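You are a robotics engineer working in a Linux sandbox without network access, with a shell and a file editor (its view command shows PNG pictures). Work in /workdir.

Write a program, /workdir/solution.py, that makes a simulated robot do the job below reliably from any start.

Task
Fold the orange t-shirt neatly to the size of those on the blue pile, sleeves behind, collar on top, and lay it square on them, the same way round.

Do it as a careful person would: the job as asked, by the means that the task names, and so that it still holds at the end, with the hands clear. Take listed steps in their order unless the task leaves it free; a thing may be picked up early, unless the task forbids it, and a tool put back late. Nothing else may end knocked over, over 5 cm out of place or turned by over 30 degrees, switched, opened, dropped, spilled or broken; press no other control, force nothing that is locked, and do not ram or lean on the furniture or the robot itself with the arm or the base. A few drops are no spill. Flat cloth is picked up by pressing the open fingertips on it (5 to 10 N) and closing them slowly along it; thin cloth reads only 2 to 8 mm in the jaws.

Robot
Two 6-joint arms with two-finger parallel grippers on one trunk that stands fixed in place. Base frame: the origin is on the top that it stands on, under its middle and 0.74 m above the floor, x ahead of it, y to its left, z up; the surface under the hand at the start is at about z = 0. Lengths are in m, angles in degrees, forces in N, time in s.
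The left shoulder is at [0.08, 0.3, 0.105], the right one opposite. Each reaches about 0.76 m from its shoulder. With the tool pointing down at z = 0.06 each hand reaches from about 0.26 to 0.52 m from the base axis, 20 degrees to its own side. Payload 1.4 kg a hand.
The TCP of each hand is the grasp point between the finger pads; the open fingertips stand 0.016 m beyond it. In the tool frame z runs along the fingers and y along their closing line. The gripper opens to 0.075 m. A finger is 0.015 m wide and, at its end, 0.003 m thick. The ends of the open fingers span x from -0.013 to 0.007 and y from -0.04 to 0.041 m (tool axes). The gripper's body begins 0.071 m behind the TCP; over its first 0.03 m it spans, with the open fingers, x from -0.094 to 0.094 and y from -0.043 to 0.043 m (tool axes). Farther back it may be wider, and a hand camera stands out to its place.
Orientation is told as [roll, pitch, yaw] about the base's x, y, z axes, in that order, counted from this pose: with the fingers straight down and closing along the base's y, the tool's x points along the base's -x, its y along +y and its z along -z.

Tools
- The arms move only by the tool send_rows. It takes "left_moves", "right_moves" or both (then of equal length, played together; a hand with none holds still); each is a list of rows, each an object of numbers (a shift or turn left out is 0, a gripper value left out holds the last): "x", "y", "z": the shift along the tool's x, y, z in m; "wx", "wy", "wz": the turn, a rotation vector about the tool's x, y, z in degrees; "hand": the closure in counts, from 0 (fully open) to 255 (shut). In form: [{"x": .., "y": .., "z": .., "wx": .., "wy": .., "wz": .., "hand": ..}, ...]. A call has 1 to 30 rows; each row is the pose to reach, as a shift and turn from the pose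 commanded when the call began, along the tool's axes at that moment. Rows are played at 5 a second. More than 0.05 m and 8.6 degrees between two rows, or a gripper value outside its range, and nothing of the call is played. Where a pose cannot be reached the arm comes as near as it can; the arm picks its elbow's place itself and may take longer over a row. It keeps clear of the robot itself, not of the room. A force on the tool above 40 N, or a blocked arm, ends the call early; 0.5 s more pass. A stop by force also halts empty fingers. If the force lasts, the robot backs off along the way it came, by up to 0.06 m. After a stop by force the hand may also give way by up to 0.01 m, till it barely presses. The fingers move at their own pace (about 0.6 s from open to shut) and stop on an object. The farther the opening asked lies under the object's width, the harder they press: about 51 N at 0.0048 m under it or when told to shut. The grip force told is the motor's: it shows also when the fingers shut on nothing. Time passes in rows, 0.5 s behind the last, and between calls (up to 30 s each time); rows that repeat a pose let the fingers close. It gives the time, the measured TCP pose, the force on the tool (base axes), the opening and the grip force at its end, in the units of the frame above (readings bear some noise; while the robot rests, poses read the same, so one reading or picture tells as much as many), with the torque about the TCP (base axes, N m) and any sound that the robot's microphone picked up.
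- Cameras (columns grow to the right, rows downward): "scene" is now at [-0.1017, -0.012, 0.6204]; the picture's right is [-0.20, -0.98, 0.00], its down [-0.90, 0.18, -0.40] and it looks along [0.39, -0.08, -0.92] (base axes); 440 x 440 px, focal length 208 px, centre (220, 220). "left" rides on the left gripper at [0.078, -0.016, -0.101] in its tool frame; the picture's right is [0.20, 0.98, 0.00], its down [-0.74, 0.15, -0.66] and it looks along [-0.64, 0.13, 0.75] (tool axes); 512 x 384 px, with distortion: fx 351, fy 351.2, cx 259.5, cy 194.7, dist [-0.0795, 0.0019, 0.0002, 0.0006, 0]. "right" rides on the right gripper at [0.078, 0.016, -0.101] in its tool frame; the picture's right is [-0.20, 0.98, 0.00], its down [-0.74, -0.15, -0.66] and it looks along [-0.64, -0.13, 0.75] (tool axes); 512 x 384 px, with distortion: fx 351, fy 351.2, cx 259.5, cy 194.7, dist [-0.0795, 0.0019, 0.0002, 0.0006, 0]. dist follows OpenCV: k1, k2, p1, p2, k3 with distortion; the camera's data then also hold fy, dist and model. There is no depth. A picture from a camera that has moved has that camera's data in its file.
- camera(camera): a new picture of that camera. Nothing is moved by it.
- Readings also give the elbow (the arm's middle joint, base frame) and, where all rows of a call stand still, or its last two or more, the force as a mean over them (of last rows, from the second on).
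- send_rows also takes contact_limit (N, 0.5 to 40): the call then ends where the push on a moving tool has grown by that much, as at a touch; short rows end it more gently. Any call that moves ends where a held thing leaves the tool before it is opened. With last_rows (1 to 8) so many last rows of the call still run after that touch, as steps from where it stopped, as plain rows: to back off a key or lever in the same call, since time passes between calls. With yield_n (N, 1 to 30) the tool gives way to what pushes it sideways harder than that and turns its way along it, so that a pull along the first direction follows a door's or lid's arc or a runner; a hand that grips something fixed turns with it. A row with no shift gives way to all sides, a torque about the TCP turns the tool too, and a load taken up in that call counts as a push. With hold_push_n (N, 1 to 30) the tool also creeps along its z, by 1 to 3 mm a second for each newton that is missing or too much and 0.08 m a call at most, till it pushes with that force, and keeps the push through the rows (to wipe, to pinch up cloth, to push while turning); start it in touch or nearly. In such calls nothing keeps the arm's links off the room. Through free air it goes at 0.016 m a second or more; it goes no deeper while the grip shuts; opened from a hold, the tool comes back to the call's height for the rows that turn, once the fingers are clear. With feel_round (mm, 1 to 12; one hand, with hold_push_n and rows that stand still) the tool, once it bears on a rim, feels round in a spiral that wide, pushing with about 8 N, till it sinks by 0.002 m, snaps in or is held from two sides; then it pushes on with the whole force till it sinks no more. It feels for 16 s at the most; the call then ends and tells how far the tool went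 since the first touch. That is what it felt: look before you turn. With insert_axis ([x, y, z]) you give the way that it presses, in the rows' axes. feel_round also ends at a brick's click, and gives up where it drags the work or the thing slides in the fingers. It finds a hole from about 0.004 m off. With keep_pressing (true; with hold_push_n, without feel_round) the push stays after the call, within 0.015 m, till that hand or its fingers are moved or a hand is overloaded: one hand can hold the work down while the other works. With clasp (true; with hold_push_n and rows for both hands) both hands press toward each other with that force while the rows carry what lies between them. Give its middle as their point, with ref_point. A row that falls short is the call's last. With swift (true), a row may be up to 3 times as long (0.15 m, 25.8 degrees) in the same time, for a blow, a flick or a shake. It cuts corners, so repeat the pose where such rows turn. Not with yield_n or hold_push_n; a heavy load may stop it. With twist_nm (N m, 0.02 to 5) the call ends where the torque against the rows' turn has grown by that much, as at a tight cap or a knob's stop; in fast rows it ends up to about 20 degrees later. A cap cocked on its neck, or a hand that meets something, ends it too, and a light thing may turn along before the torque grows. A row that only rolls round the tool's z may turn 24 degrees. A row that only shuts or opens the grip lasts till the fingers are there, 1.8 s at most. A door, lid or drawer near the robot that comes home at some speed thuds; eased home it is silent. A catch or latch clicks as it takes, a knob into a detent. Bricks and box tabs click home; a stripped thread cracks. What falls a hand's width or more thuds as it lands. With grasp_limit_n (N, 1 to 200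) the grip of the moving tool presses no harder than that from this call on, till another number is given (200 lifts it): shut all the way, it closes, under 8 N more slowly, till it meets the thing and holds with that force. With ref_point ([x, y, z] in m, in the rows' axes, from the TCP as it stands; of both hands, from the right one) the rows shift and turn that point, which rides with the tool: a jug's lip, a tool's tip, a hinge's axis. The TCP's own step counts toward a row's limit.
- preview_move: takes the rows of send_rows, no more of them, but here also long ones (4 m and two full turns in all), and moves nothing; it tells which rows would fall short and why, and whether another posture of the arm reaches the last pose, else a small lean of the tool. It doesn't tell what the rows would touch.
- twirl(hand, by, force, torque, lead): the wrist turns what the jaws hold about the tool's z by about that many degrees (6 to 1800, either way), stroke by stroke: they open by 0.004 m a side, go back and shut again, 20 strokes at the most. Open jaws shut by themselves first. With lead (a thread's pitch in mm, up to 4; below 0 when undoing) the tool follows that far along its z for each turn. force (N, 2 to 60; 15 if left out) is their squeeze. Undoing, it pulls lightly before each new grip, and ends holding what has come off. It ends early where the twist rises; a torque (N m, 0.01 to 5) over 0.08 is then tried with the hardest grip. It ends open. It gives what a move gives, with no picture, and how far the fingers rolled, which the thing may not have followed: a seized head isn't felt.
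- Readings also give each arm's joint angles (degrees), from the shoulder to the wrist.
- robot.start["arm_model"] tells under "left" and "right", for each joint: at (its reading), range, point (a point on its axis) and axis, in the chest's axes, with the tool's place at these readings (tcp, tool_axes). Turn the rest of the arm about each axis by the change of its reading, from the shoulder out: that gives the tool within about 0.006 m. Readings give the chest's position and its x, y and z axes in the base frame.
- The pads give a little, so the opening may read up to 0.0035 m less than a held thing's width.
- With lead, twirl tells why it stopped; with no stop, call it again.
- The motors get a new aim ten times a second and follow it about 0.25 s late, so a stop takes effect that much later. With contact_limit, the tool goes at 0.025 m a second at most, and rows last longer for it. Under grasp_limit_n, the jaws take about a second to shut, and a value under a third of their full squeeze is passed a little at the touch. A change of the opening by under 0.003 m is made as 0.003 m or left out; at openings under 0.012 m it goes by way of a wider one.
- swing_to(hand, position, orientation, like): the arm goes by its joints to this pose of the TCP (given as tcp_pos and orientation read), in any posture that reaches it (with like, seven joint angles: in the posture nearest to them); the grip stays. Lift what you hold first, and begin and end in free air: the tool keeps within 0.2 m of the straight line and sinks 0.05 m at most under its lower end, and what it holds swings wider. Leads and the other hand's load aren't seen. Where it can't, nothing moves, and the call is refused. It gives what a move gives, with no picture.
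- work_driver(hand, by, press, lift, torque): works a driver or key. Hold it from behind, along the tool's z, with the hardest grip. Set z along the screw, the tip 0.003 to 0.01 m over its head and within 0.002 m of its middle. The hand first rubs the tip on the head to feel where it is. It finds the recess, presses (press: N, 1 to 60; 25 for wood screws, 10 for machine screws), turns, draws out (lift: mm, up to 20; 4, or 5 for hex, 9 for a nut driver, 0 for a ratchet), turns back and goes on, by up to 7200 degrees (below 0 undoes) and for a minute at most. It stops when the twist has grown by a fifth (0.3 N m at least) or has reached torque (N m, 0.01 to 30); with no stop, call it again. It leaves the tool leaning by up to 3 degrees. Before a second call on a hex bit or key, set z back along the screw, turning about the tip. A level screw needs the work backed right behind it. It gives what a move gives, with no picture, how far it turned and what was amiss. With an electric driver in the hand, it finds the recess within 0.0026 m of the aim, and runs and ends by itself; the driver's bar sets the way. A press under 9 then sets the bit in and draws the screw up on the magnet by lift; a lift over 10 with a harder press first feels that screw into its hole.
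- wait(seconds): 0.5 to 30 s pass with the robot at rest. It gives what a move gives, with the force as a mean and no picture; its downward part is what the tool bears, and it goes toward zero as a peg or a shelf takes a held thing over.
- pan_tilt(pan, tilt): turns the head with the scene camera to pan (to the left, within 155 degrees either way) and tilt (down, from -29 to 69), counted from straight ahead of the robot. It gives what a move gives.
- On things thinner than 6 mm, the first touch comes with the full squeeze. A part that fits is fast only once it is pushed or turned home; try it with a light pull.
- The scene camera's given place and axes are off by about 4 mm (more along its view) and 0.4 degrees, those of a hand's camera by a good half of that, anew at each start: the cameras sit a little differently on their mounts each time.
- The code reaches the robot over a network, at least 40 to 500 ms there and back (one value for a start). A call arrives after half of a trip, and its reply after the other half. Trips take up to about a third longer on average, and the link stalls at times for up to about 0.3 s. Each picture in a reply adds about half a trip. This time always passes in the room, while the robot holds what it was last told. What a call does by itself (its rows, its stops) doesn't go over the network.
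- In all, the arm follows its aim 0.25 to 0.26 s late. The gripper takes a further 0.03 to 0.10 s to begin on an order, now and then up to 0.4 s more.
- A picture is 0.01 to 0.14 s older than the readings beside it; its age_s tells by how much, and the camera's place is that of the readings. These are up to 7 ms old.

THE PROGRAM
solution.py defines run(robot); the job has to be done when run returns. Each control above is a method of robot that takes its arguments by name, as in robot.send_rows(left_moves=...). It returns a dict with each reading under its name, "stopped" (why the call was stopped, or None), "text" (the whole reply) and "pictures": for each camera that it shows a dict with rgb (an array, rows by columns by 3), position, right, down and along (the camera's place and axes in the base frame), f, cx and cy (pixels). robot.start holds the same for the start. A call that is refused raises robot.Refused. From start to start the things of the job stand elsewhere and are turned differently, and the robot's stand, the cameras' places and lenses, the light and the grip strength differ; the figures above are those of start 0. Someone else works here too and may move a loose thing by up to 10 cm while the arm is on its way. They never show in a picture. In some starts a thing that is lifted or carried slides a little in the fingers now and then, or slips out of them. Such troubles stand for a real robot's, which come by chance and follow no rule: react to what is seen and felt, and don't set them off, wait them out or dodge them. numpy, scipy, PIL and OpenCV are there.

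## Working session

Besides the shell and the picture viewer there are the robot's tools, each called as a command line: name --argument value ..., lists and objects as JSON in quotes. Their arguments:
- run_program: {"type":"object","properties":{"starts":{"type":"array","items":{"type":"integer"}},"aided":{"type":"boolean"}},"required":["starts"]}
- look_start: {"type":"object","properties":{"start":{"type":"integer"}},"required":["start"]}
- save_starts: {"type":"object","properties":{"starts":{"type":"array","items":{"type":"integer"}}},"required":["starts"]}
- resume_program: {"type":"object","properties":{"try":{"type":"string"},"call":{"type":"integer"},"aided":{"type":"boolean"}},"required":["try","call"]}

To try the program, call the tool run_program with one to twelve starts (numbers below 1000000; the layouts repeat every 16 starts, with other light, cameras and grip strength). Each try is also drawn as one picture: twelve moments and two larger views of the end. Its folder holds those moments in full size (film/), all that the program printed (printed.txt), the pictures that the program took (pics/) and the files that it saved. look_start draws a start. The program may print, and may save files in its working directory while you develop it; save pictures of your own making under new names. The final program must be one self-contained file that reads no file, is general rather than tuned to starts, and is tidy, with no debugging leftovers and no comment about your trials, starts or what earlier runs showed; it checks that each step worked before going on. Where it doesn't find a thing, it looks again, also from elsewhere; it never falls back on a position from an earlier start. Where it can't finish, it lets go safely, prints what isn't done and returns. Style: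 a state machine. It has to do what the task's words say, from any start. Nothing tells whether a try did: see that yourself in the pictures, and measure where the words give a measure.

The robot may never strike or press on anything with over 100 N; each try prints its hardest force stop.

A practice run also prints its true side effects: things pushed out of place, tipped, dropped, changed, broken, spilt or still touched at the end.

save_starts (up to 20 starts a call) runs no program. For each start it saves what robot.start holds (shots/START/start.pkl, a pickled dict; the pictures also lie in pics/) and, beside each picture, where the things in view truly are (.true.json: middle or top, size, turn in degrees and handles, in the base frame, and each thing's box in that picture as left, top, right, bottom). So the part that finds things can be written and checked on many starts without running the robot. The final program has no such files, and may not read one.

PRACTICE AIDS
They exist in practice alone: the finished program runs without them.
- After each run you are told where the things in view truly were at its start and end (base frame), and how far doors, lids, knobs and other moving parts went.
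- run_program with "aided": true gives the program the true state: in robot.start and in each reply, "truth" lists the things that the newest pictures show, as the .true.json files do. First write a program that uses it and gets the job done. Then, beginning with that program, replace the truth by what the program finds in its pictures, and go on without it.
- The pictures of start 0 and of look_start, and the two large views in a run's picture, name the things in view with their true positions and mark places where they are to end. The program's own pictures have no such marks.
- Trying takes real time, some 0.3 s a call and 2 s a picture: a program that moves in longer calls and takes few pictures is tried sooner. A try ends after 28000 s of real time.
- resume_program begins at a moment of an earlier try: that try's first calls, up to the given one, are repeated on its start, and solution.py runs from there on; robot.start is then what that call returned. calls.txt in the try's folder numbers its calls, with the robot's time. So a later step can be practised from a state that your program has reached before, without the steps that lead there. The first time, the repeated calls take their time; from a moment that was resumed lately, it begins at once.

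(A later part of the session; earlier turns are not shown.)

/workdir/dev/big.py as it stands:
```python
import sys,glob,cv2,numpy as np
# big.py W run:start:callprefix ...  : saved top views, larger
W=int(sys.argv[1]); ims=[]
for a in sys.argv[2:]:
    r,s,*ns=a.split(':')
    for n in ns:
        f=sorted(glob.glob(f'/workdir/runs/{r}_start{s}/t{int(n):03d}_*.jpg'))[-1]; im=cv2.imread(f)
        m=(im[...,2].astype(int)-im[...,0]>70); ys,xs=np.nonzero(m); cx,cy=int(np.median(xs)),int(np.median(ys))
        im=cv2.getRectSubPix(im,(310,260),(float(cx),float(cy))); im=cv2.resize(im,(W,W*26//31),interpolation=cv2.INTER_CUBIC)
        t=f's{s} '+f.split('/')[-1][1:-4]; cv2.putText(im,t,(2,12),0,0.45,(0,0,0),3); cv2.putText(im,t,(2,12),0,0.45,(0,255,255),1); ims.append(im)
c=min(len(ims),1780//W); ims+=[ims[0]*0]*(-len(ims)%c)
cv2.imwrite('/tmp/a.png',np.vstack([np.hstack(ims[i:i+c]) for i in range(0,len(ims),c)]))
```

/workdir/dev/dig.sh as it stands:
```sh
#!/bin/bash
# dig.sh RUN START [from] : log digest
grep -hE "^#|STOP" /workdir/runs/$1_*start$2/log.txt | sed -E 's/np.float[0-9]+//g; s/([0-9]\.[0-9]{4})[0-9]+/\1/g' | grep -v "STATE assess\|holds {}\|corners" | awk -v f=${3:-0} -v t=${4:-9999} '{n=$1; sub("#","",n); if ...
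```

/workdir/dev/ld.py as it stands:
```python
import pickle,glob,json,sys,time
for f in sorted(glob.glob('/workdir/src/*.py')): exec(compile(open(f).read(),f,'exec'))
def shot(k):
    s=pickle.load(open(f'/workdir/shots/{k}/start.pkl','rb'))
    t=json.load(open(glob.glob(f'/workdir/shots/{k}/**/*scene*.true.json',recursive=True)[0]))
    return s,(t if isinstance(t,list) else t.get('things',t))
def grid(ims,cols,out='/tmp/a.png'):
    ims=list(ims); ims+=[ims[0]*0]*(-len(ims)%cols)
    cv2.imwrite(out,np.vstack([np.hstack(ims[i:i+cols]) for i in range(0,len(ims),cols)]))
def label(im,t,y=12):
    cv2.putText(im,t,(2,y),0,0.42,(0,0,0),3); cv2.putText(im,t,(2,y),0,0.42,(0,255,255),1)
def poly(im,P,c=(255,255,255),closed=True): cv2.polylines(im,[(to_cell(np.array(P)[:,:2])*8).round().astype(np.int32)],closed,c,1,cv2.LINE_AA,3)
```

View /tmp/a1.png

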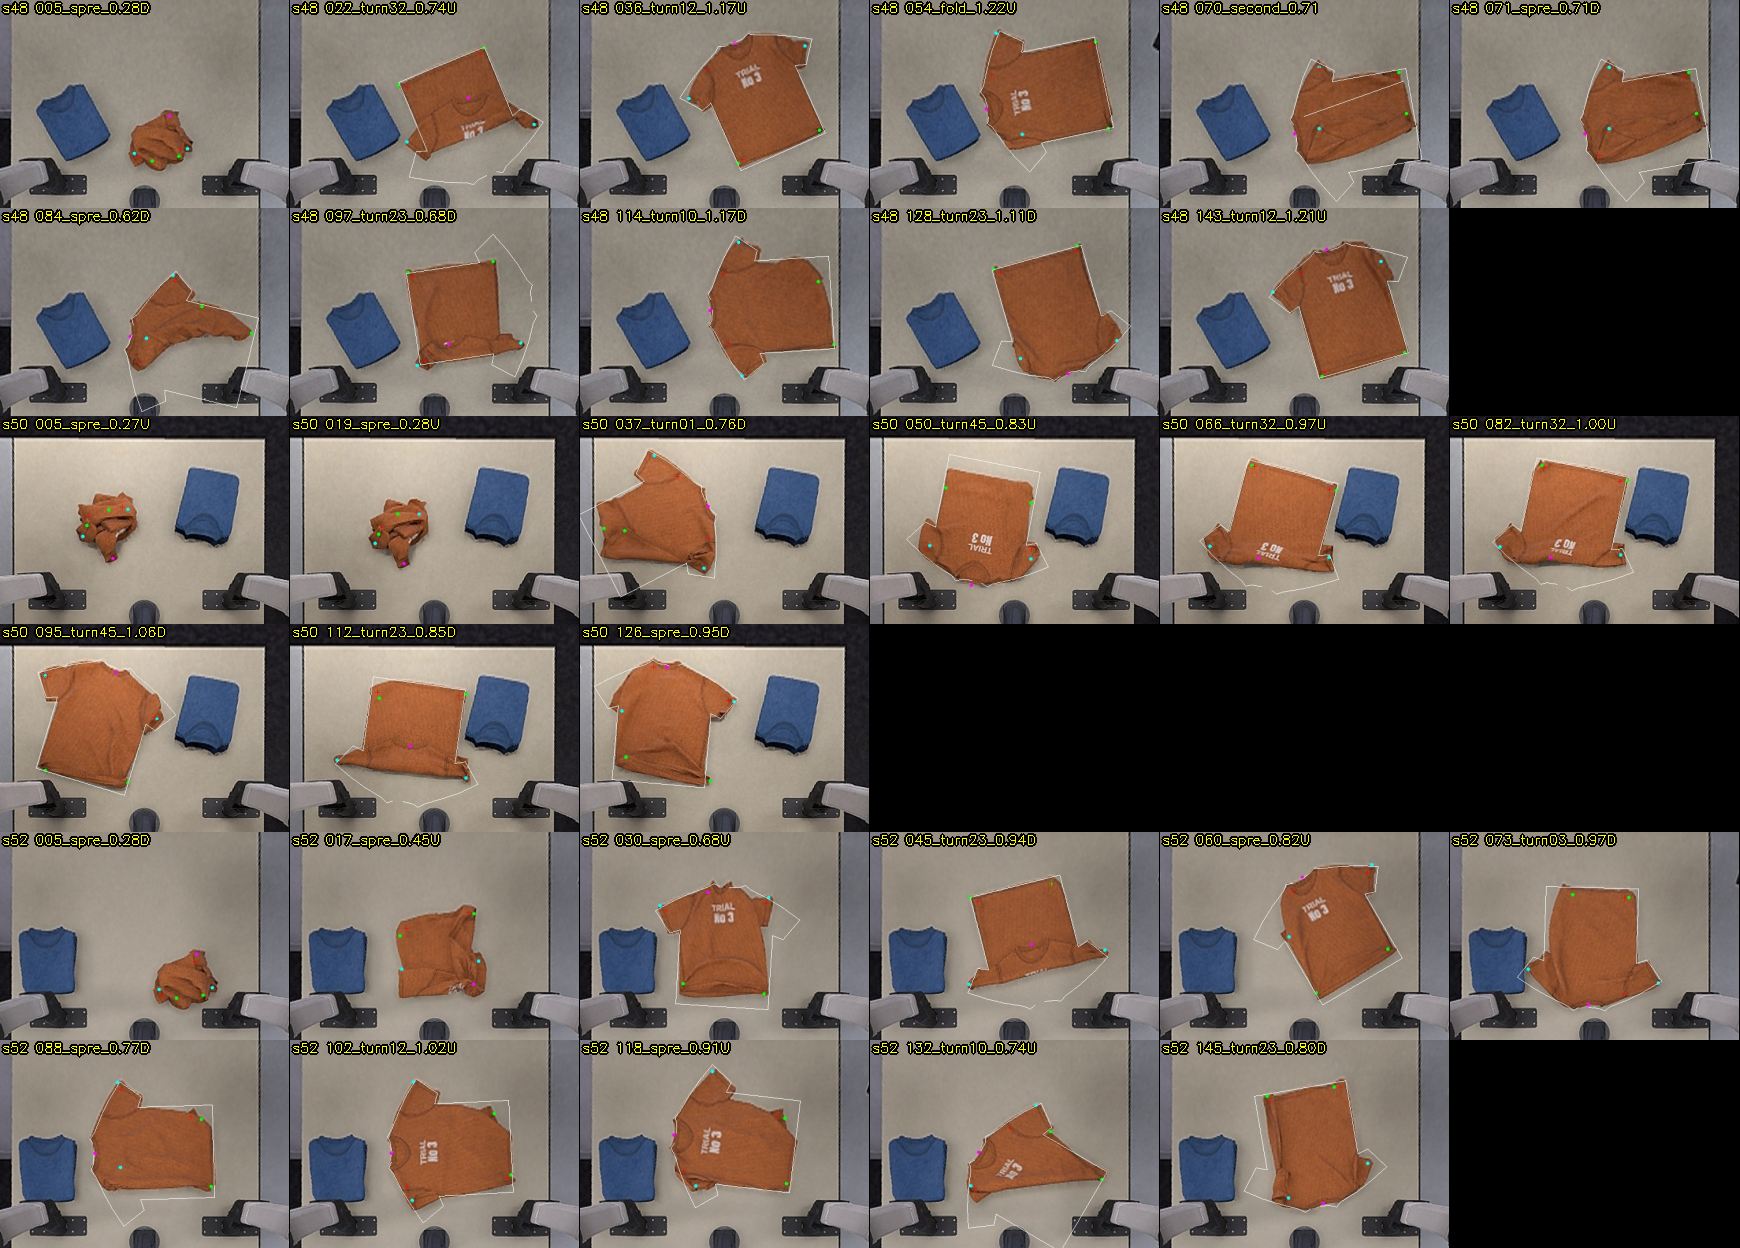

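View /tmp/a2.png

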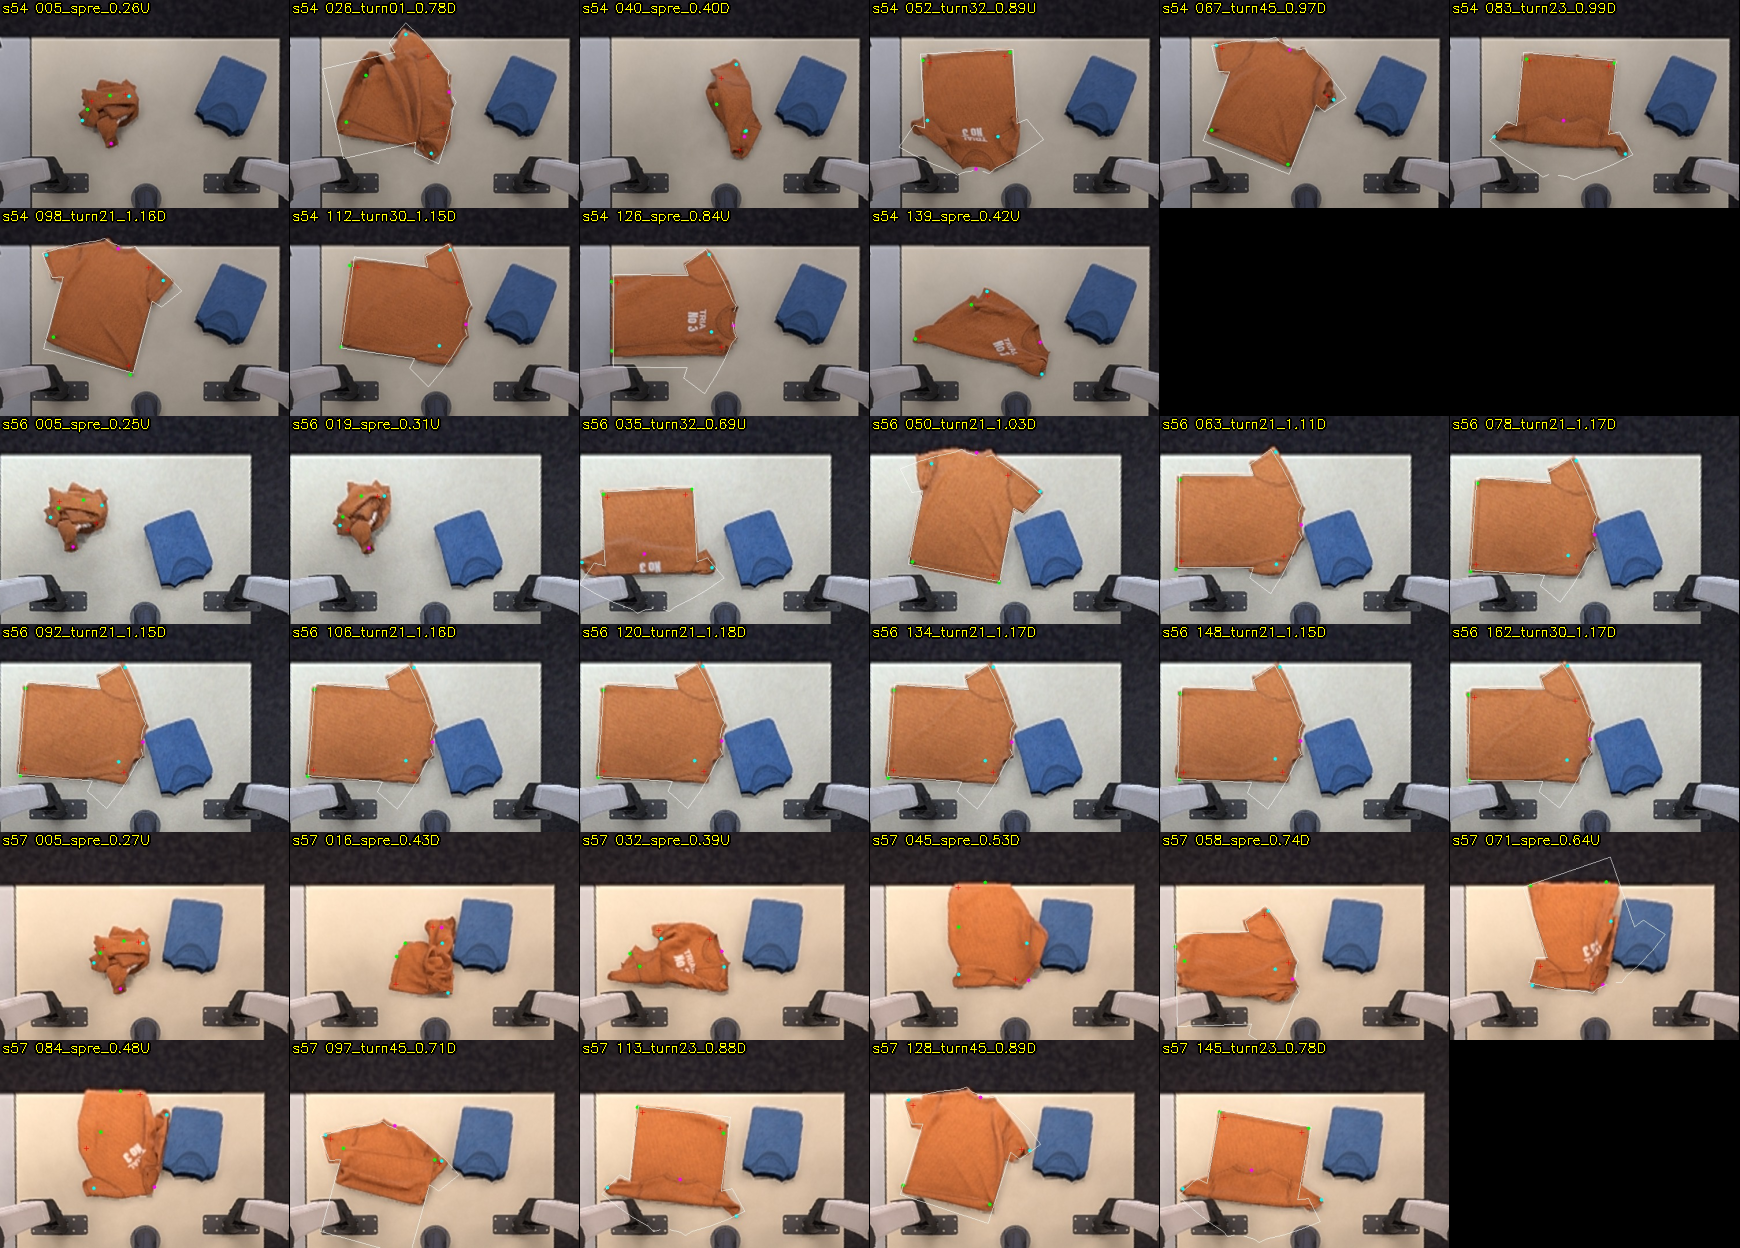

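View /tmp/a3.png

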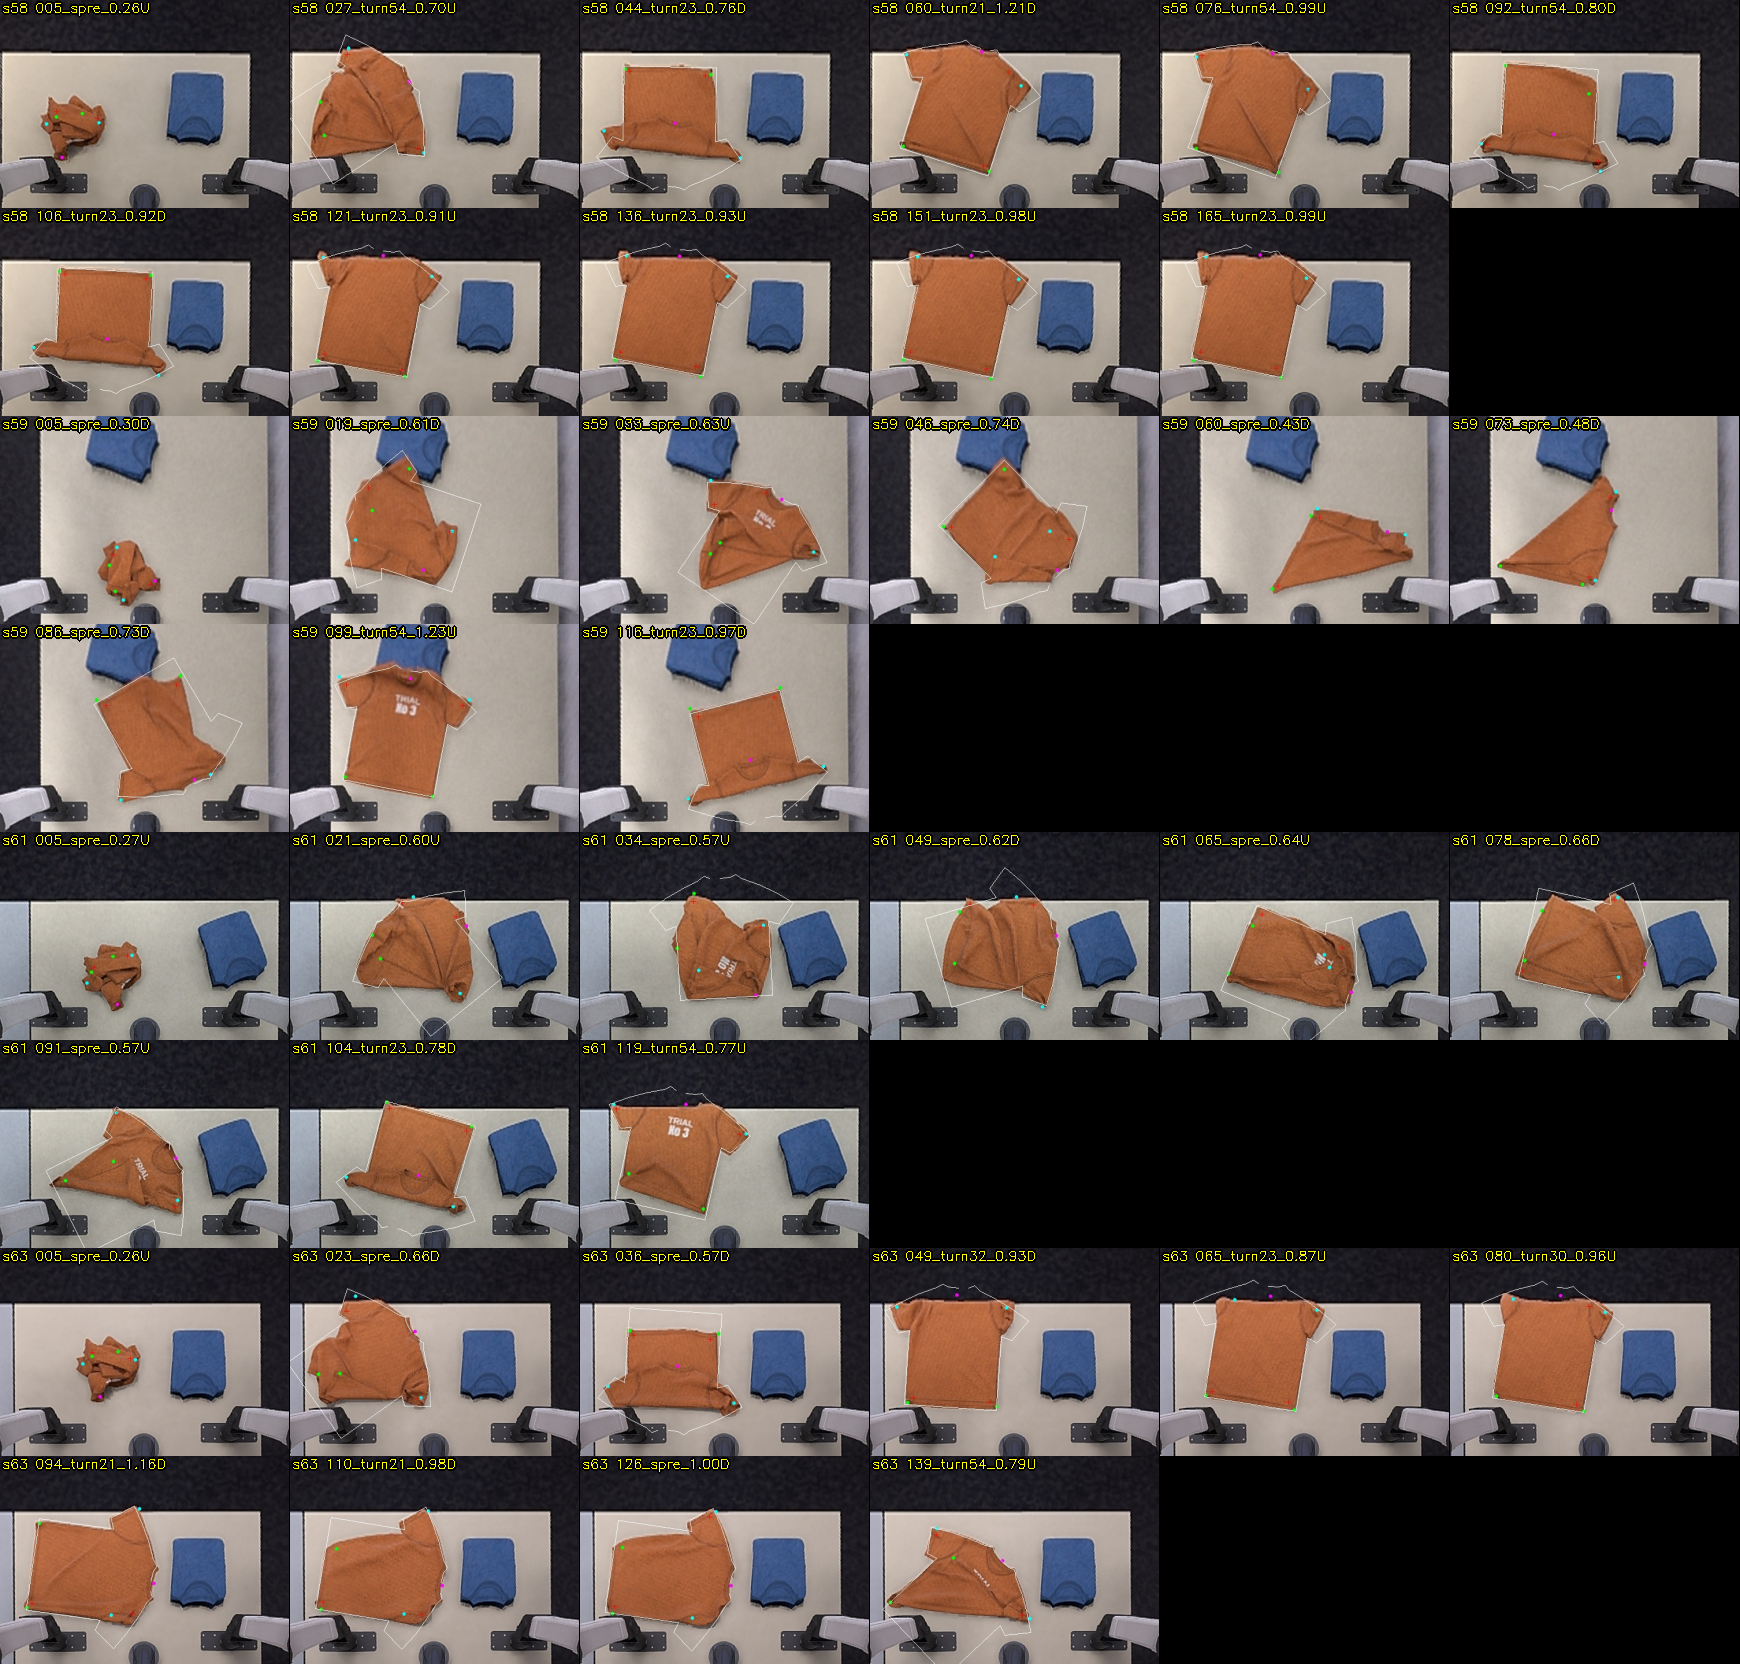

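```bash
cd /workdir; python3 dev/big.py 350 082:49:104:122:132:147:152:160:162:164:166:170 082:51:116:132:142:157:162:169:171:173:175:179; dev/dig.sh 082 49 104 200 | grep -v "touch\|span"; dev/dig.sh 082 51 116 200 | grep -v "touch\|span"
```

```text
#104 t208 FIT 1.08 up 1 exp 1 [1.0, 1.0, 0.76, 0.65, 0.0, 1.0] hem 1.00
#104 t208 STATE fold_first_side
#107 t212 shift left [ 0.008 -0.008] fit 0.92 lag [ 0.0018  0.0005 -0.0023] tilt 4
#108 t212 shift right [ 0.004 -0.01 ] fit 0.97 lag [ 0.0025 -0.0004 -0.0015] tilt 5
#110 t217 held {'left': 0.0018, 'right': 0.0034}
#117 t225 lay [0.18  0.255] -21.0 depth 0.360 20 21
#120 t237 STATE fold_second_side
#122 t240 FOLD1 fit 0.81 edge [0.09 0.07] sleeve -0.244 0.113 hem -0.156 0.421
#125 t243 shift left [ 0.014 -0.004] fit 0.96 lag [ 0.0011 -0.0011 -0.0008] tilt 4
#126 t243 shift right [ 0.016 -0.004] fit 0.97 lag [-0.0001 -0.0017 -0.0029] tilt 11
#128 t249 held {'left': 0.0022, 'right': 0.0022}
#130 t255 STATE fold_across
#132 t257 STRIP [0.249 0.212] -116.0 0.420 x 0.178 fill 0.99 over 0.013
#132 t257 crossing cost 1.2 advance 0.16 room 0.026 (-1, 1) tilts [5, 20, 13, 22]
#135 t261 shift left [0.006 0.004] fit 0.95 lag [ 0.0011  0.0016 -0.0032] tilt 14
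#136 t261 shift right [ 0.014 -0.006] fit 0.99 lag [-0.0014  0.0014  0.0001] tilt 23
#140 t266 shift left [0.016 0.024] fit 0.93 lag [ 0.001  -0.0028  0.    ] tilt 5
#141 t266 shift right [ 0.014 -0.01 ] fit 0.96 lag [ 0.0013 -0.0004  0.0011] tilt 20
#143 t272 held {'left': 0.0034, 'right': 0.0036}
#145 t281 STATE smooth
#147 t283 CROSSED 0.212 x 0.190 fill 0.96 over 0.013
#150 t290 STATE inspect
#152 t292 PACKET 0.209 x 0.192 fill 0.97 over 0.013 print True miss 0.611 off [-0.226  0.378] turn -119
#152 t292 STATE tow
#152 t292 tow right cost 1.5 swings [  0. 119. 119.] 25
#155 t298 shift right [ 0.014 -0.004] fit 0.93 lag [-0.0005  0.0008 -0.0019] tilt 4
#157 t303 held {'right': 0.0076}
#160 t313 watch tail [-0.103  0.016] turn -14 pile [ 0.389 -0.182]
#162 t316 watch tail [-0.025  0.015] turn -16 pile [ 0.389 -0.182]
#164 t323 watch tail [-0.021 -0.007] turn -2 pile [ 0.389 -0.182]
#166 t325 watch tail [-0.016 -0.008] turn 0 pile [ 0.389 -0.182]
#168 t330 STATE inspect
#170 t332 PACKET 0.227 x 0.188 fill 0.91 over 0.015 print True miss 0.034 off [ 0.024 -0.013] turn -5
#116 t233 FIT 0.94 up 1 exp 1 [0.27, 1.0, 1.0, 0.41, 0.0, 1.0] hem 1.00
#116 t233 STATE fold_first_side
#119 t238 shift left [0.002 0.006] fit 0.97 lag [-0.0004  0.001  -0.0003] tilt 4
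#120 t238 shift right [-0.006  0.012] fit 0.98 lag [-0.0007 -0.0015 -0.0013] tilt 5
#122 t243 held {'left': 0.0022, 'right': 0.0032}
#127 t250 lay [0.165 0.285] -21.0 depth 0.360 20 22
#130 t261 STATE fold_second_side
#132 t263 FOLD1 fit 0.84 edge [0.084 0.11 ] sleeve -0.243 0.116 hem -0.166 0.430
#135 t268 shift left [-0.002  0.01 ] fit 0.96 lag [-0.0006  0.0021 -0.0004] tilt 6
#136 t268 shift right [0.002 0.008] fit 0.98 lag [ 0.0005 -0.001  -0.0046] tilt 11
#138 t273 held {'left': 0.0022, 'right': 0.0022}
#140 t279 STATE fold_across
#142 t281 STRIP [0.263 0.216] -115.0 0.427 x 0.190 fill 0.99 over 0.016
#142 t281 crossing cost 1.7 advance 0.10 room 0.029 (-1, 1) tilts [20, 14, 12, 36]
#145 t286 shift left [0. 0.] fit 0.96 lag [-0.001  -0.0007 -0.0017] tilt 13
#146 t286 shift right [0.002 0.004] fit 0.98 lag [-0.0015  0.0038 -0.0026] tilt 36
#150 t291 shift left [ 0.004 -0.018] fit 0.96 lag [-0.001   0.0007 -0.0011] tilt 20
#151 t291 shift right [-0.006  0.008] fit 0.98 lag [ 0.0005 -0.0012 -0.001 ] tilt 15
#153 t297 held {'left': 0.0038, 'right': 0.0032}
#155 t304 STATE smooth
#157 t306 CROSSED 0.177 x 0.197 fill 0.98 over 0.008
#160 t314 STATE inspect
#162 t316 PACKET 0.207 x 0.195 fill 0.95 over 0.015 print True miss 0.572 off [-0.148  0.355] turn -102
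#162 t316 STATE tow
#162 t316 tow right cost 1.1 swings [  0.  72. 102.] 21
#165 t322 shift right [0.    0.002] fit 0.84 lag [ 0.0019 -0.0011 -0.0005] tilt 4
#167 t327 held {'right': 0.0083}
#169 t333 watch tail [-0.067  0.047] turn -67 pile [ 0.352 -0.149]
#171 t338 watch tail [-0.039 -0.017] turn -10 pile [ 0.352 -0.149]
#173 t344 watch tail [-0.014 -0.004] turn 5 pile [ 0.352 -0.149]
#175 t346 watch tail [-0.012 -0.003] turn -2 pile [ 0.352 -0.149]
#177 t356 STATE inspect
#179 t358 PACKET 0.234 x 0.164 fill 0.78 over 0.009 print True miss 0.080 off [0.06 0.02] turn 13
```

View /tmp/a.png

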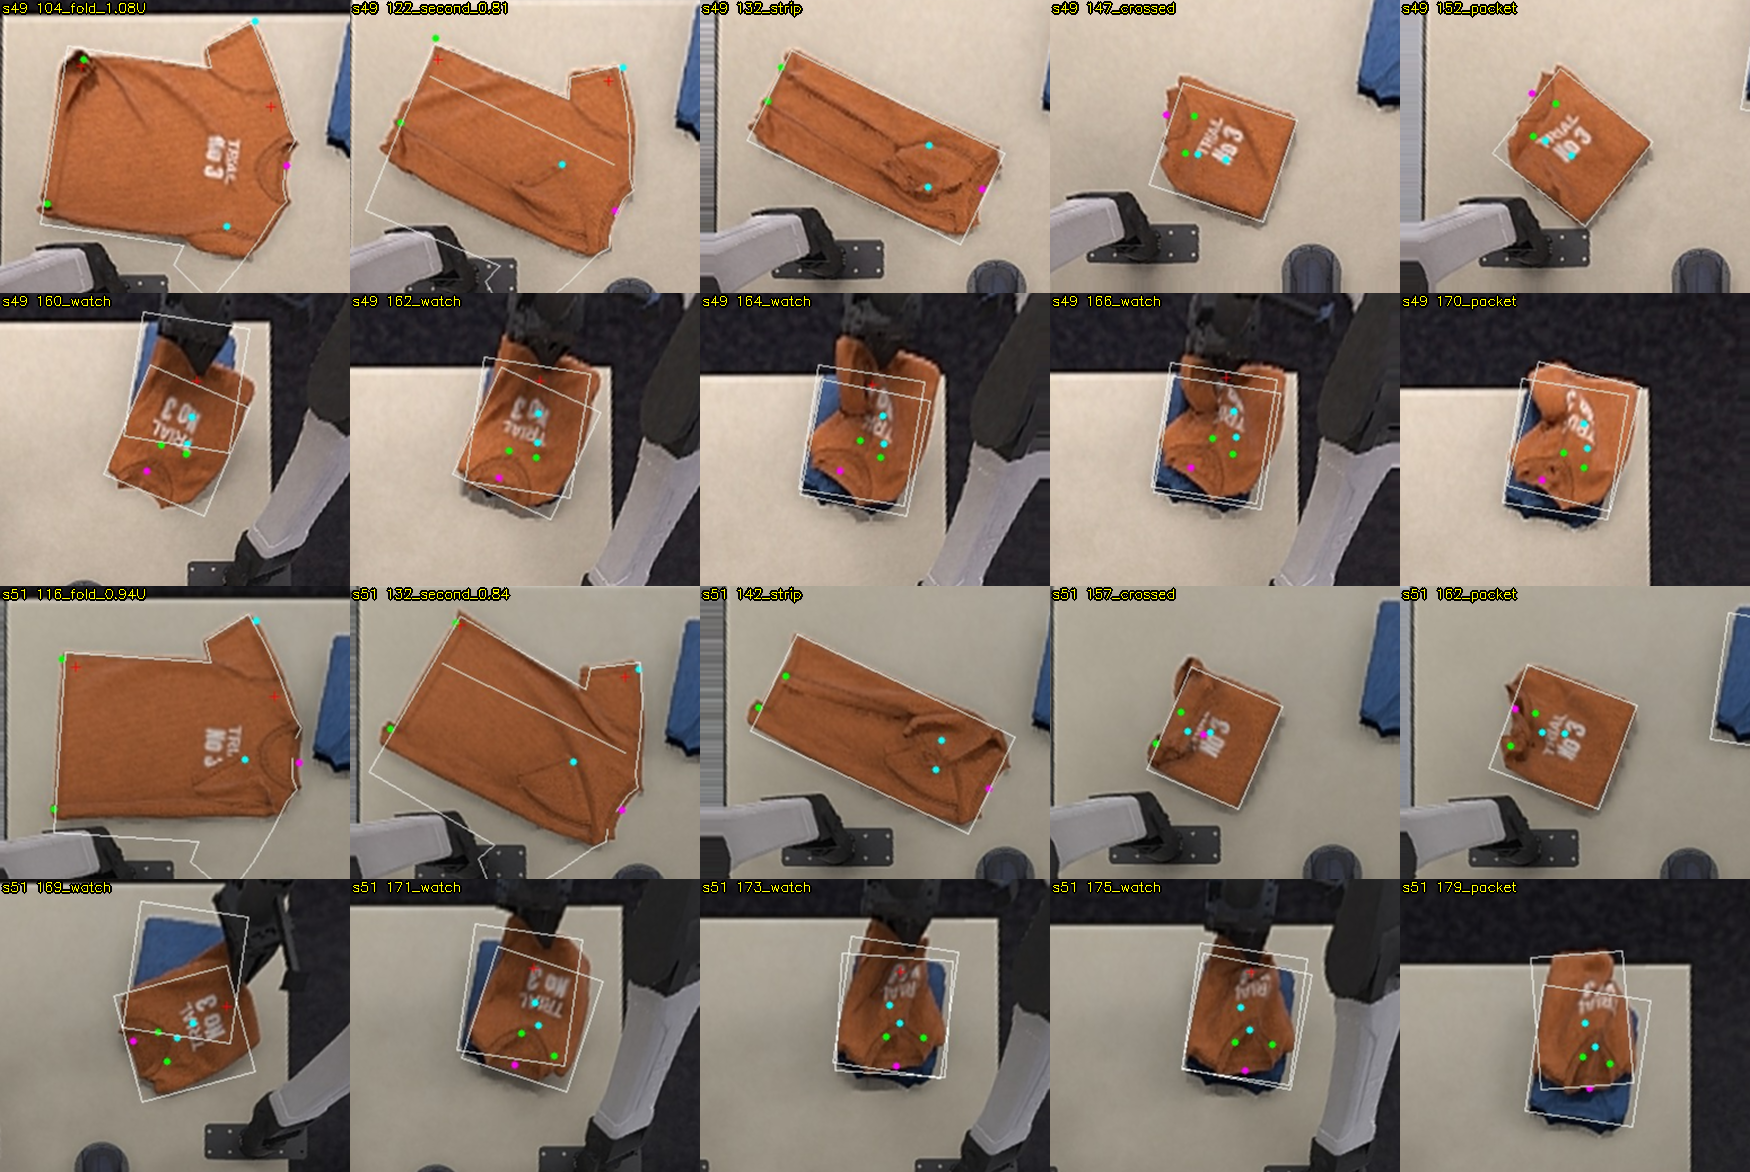

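```bash
cd /workdir; cat dev/layouts.py; cat dev/t_pair.py; cat dev/e7.py; ls runs | sed 's/_start.*//' | uniq -c | awk '{printf "%s(%s) ", $2, $1}'; echo; ls runs | grep -E '^0(6[9]|7|8[01])' | tr '\n' ' '
```

```text
import pickle,glob,json
exec(open('/workdir/src/a_arm.py').read()); exec(open('/workdir/src/b_see.py').read())
ims=[]
for k in range(16):
    s=pickle.load(open(f'shots/{k}/start.pkl','rb')); v=top_view(s['pictures']['scene'],0.02)[...,::-1].copy()
    t=json.load(open(glob.glob(f'shots/{k}/**/*scene*.true.json',recursive=True)[0]))
    t=t if isinstance(t,list) else t.get('things',t)
    b=[x for x in t if 'blue' in x['name']][0]
    c=np.array(b['centre'][:2]); a=direction(np.radians(b['yaw']+90))
    cv2.arrowedLine(v,tuple(to_cell(c).astype(int)),tuple(to_cell(c+0.11*a).astype(int)),(0,255,255),2)
    for y in (-.3,0,.3):
        for x in (.06,.3,.5): cv2.drawMarker(v,tuple(to_cell([x,y]).astype(int)),(0,0,255),0,9)
    cv2.putText(v,str(k),(5,60),0,1,(0,255,255),2)
    ims.append(cv2.resize(v[30:420],None,fx=0.73,fy=0.73,interpolation=cv2.INTER_AREA))
cv2.imwrite('/tmp/a.png',np.vstack([np.hstack(ims[i:i+4]) for i in range(0,16,4)]))
exec(open('/workdir/dev/ld.py').read())
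T=Table(); T.pile=Oblong((3,3),(1,0),0.2,0.2); T.room=dict.fromkeys(SIDES,0.5)
def best(m,h,signs,half=0.067):
    a=direction(h); g={s:Grip(m+k*half*left_of(a),-direction(h+k*np.radians(15)),0.042,15) for s,k in zip(SIDES,signs)}
    try: o={s:g[s].choices(T,s,g[s].spot,0.) for s in SIDES}
    except Trouble: return -9,9
    b={s:arm_balls(s,g[s].tip(o[s][0],0.0,0.02),o[s][0]) for s in SIDES}
    room=room_between(b['left'][:,None],b['right']); c=o['left'][1][:,None]+o['right'][1]
    return room.max(),np.where(room>0.025,c,9).min()
for h in (-90,-110,-130,-150):
  for signs in ((-1,1),(1,-1)) if h==-90 else ((-1,1),):
    print('heading',h,signs,' y=',np.arange(0.35,-0.26,-0.1).round(2))
    for x in (0.46,0.40,0.34,0.28,0.22,0.17):
        print('  x %.2f'%x,' '.join('%4.0f/%.1f'%(1000*r,c) if r>-1 else '    -   ' for r,c in (best(np.array([x,y]),np.radians(h),signs) for y in np.arange(0.35,-0.26,-0.1))))
RUN=int(os.getcwd().split('/')[-1][:3]) if 'runs' in os.getcwd() else 0
def true_pose(robot):
    t=robot.tee(); c=np.array(t['corners'])[:,:2]; n=np.array(t['neck'])[:2]; h=np.array(t['own_corners'])[:2,:2].mean(0); m=c.mean(0)
    e=[c[1]-c[0]+c[2]-c[3],c[2]-c[1]+c[3]-c[0]]; e=max(e+[-e[0],-e[1]],key=lambda v:unit(v)@(m-n)); w=abs((c[2]-c[0])@left_of(unit(e)))
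    b=[x for x in robot.truth if 'blue' in x['name']]; L=np.linalg.norm(e)/2
    robot.note('TRUE mid',m.round(3),'head %.0f'%np.degrees(heading(e)),'size %.3f x %.3f'%(L,w),'tail',(m-(L/2-0.045)*unit(e)).round(3),'neck',n,'top',t['top_z'],[(x['centre'][:2],x['yaw']) for x in b[:1]])
    return m,heading(e),n
def footprint(picture,floor):
    return orange_patch(top_view(picture,floor+0.024))&orange_patch(top_view(picture,floor+0.008))
def rear_of(patch,hand):
    cloth=MAP_XY[patch]; middle=cloth.mean(0)
    for _ in range(4):
        behind=(hand-cloth)@unit(hand-middle); middle=cloth[behind>np.percentile(behind,99)-0.086].mean(0)
    return middle
def run(robot):
    robot,job,hands,view=begin(robot)
    try:
        pile=job.table.pile; side='right'
        patch=footprint(job.picture,0); p=enclosing_oblong(MAP_XY[patch][::3],[-0.4,-1]); a=p.axis
        true_pose(robot); robot.note('seen',p.centre.round(3),np.degrees(heading(a)),p.length,p.width,rear_of(patch,p.point(0.07,0)))
        g=-pile.axis; goal=Oblong(pile.centre-0.02*g,g,p.length,p.width)
        tails,ang,c,sw=tow_path(job.table,side,p,goal); robot.note('plan',c,sw,'tail goal',tails[-1]); H=tails+TOW_BAR*direction(ang)
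        grips={side:Grip(p.point(p.length/2-TOW_BITE,0),-a,opening=0.055,slack=10)}
        choose_frames(hands,grips,{side:H[-1]},ang[-1]-ang[0]); pinch(hands,grips,orange_patch(top_view(job.picture,0.012))); F=grips[side].frame
        front=np.stack([H+0.04*direction(ang)+k*0.1*left_of(direction(ang)) for k in (-1,0,1)],1)
        gap=np.minimum.accumulate(pile.distance(front).min(1)); Z=np.interp(gap,(-0.07,-0.02,0.04,0.1),(0.09,0.1,0.1,0.04))
        pose=lambda xy,z,t:(at(xy,z),turned([0,0,1],t-ang[0])@F,None)
        n=np.argmax(np.linalg.norm(tails-tails[-1],axis=1)<0.04)
        hands.follow({side:[pose(H[k],Z[k],ang[k]) for k in range(5,n+1)]},0.03)
        def peek_tail():
            pic=hands.picture('scene'); pa=footprint(pic,0.042); t=rear_of(pa,hands.tip(side)[:2]); true_pose(robot)
            o=enclosing_oblong(MAP_XY[pa][::3],hands.tip(side)[:2]-t)
            robot.note('tail seen',t.round(3),'hand',hands.tip(side).round(3),'dir %.0f'%np.degrees(heading(hands.tip(side)[:2]-t)),'dist %.3f'%np.linalg.norm(hands.tip(side)[:2]-t),'obl',o.centre.round(3),'%.0f %.3f %.3f'%(np.degrees(heading(o.axis)),o.length,o.width)); return t,o
        robot.note('planned',tails[n],np.degrees(ang[n])); t,o=peek_tail()
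        want=pile.centre-(p.length/2-0.045+0.02)*g; h=hands.tip(side)[:2]; now=heading(h-t); tm=h-TOW_BAR*direction(now); d=want-t; steer=heading(d); robot.note('want',want,d,np.degrees(steer))
        path=[pose(tm+TOW_BAR*direction(x),0.09,x) for x in np.linspace(now,steer,4)[1:]]+[pose(tm+d+TOW_BAR*direction(x),0.09,x) for x in np.linspace(steer,heading(g),5)]
        hands.follow({side:path},0.03); t,o=peek_tail()
        hands.follow({side:[pose(hands.tip(side)[:2]+0.01*g,0.06,heading(g))]},0.03); t,o=peek_tail()
        fwd=(pile.centre-(p.length/2-0.045)*g-t)@g; nrm=left_of(g); et=(t-pile.centre)@nrm; ef=(o.point(o.length/2-0.04,0)-pile.centre)@nrm
        robot.note('fwd %.3f et %.3f ef %.3f'%(fwd,et,ef))
        hands.follow({side:[pose(hands.tip(side)[:2]+fwd*g+(0.5*et-ef)*nrm,0.056,heading(g))]},0.015); t,o=peek_tail()
        h=hands.tip(side)[:2]
        if RUN%2: seq=((0,0.056,0.03),(0,0.058,0.04),(0.0,0.062,0.04),(0.03,0.062,0.04),(0.06,0.06,0.04),(0.07,0.11,0.04))
        else: seq=((0,0.056,0.03),(0,0.058,0.05),(0.01,0.075,0.05),(0.035,0.075,0.05),(0.07,0.068,0.05),(0.08,0.11,0.05))
        hands.follow({side:[(at(h+q*g,z),None,op) for q,z,op in seq]},0.02)
        packet_of(job,g,0.06); true_pose(robot)
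        peek(hands,'left',at(pile.centre,0.05),0.3,30)
    except Exception as e:
        robot.note('EXC',traceback.format_exc()); print('EXC',e)
002(1) 003(1) 004(4) 005(12) 006(1) 007(1) 008(4) 009(1) 010(1) 011(1) 012(1) 013(1) 014(1) 015(1) 016(1) 017(1) 018(1) 019(1) 020(1) 021(1) 022(1) 023(1) 024(1) 025(1) 026(1) 027(1) 028(1) 029(1) 030(1) 031(1) 032(1) 033(1) 034(1) 035(1) 036(1) 037(1) 038(1) 039(1) 040(1) 041(1) 042(1) 043(1) 044(1) 045(1) 046(1) 047(1) 048(1) 049(1) 050(1) 051(1) 052(1) 053(1) 054(1) 055(1) 056(1) 057(1) 058(8) 059(1) 060(1) 061(1) 062(1) 063(1) 064(1) 065(1) 066(1) 067(12) 068(12) 069(1) 070(1) 071(1) 072(1) 073(4) 074(1) 075(1) 076(1) 077(1) 078(1) 079(1) 080(1) 081(1) 082(12) 
069_start44 070_start33 071_start33 072_start33 073_start0 073_start2 073_start4 073_start6 074_start33 075_start33 076_start33 077_start33 078_start33 079_start33 080_start33 081_start33 
```

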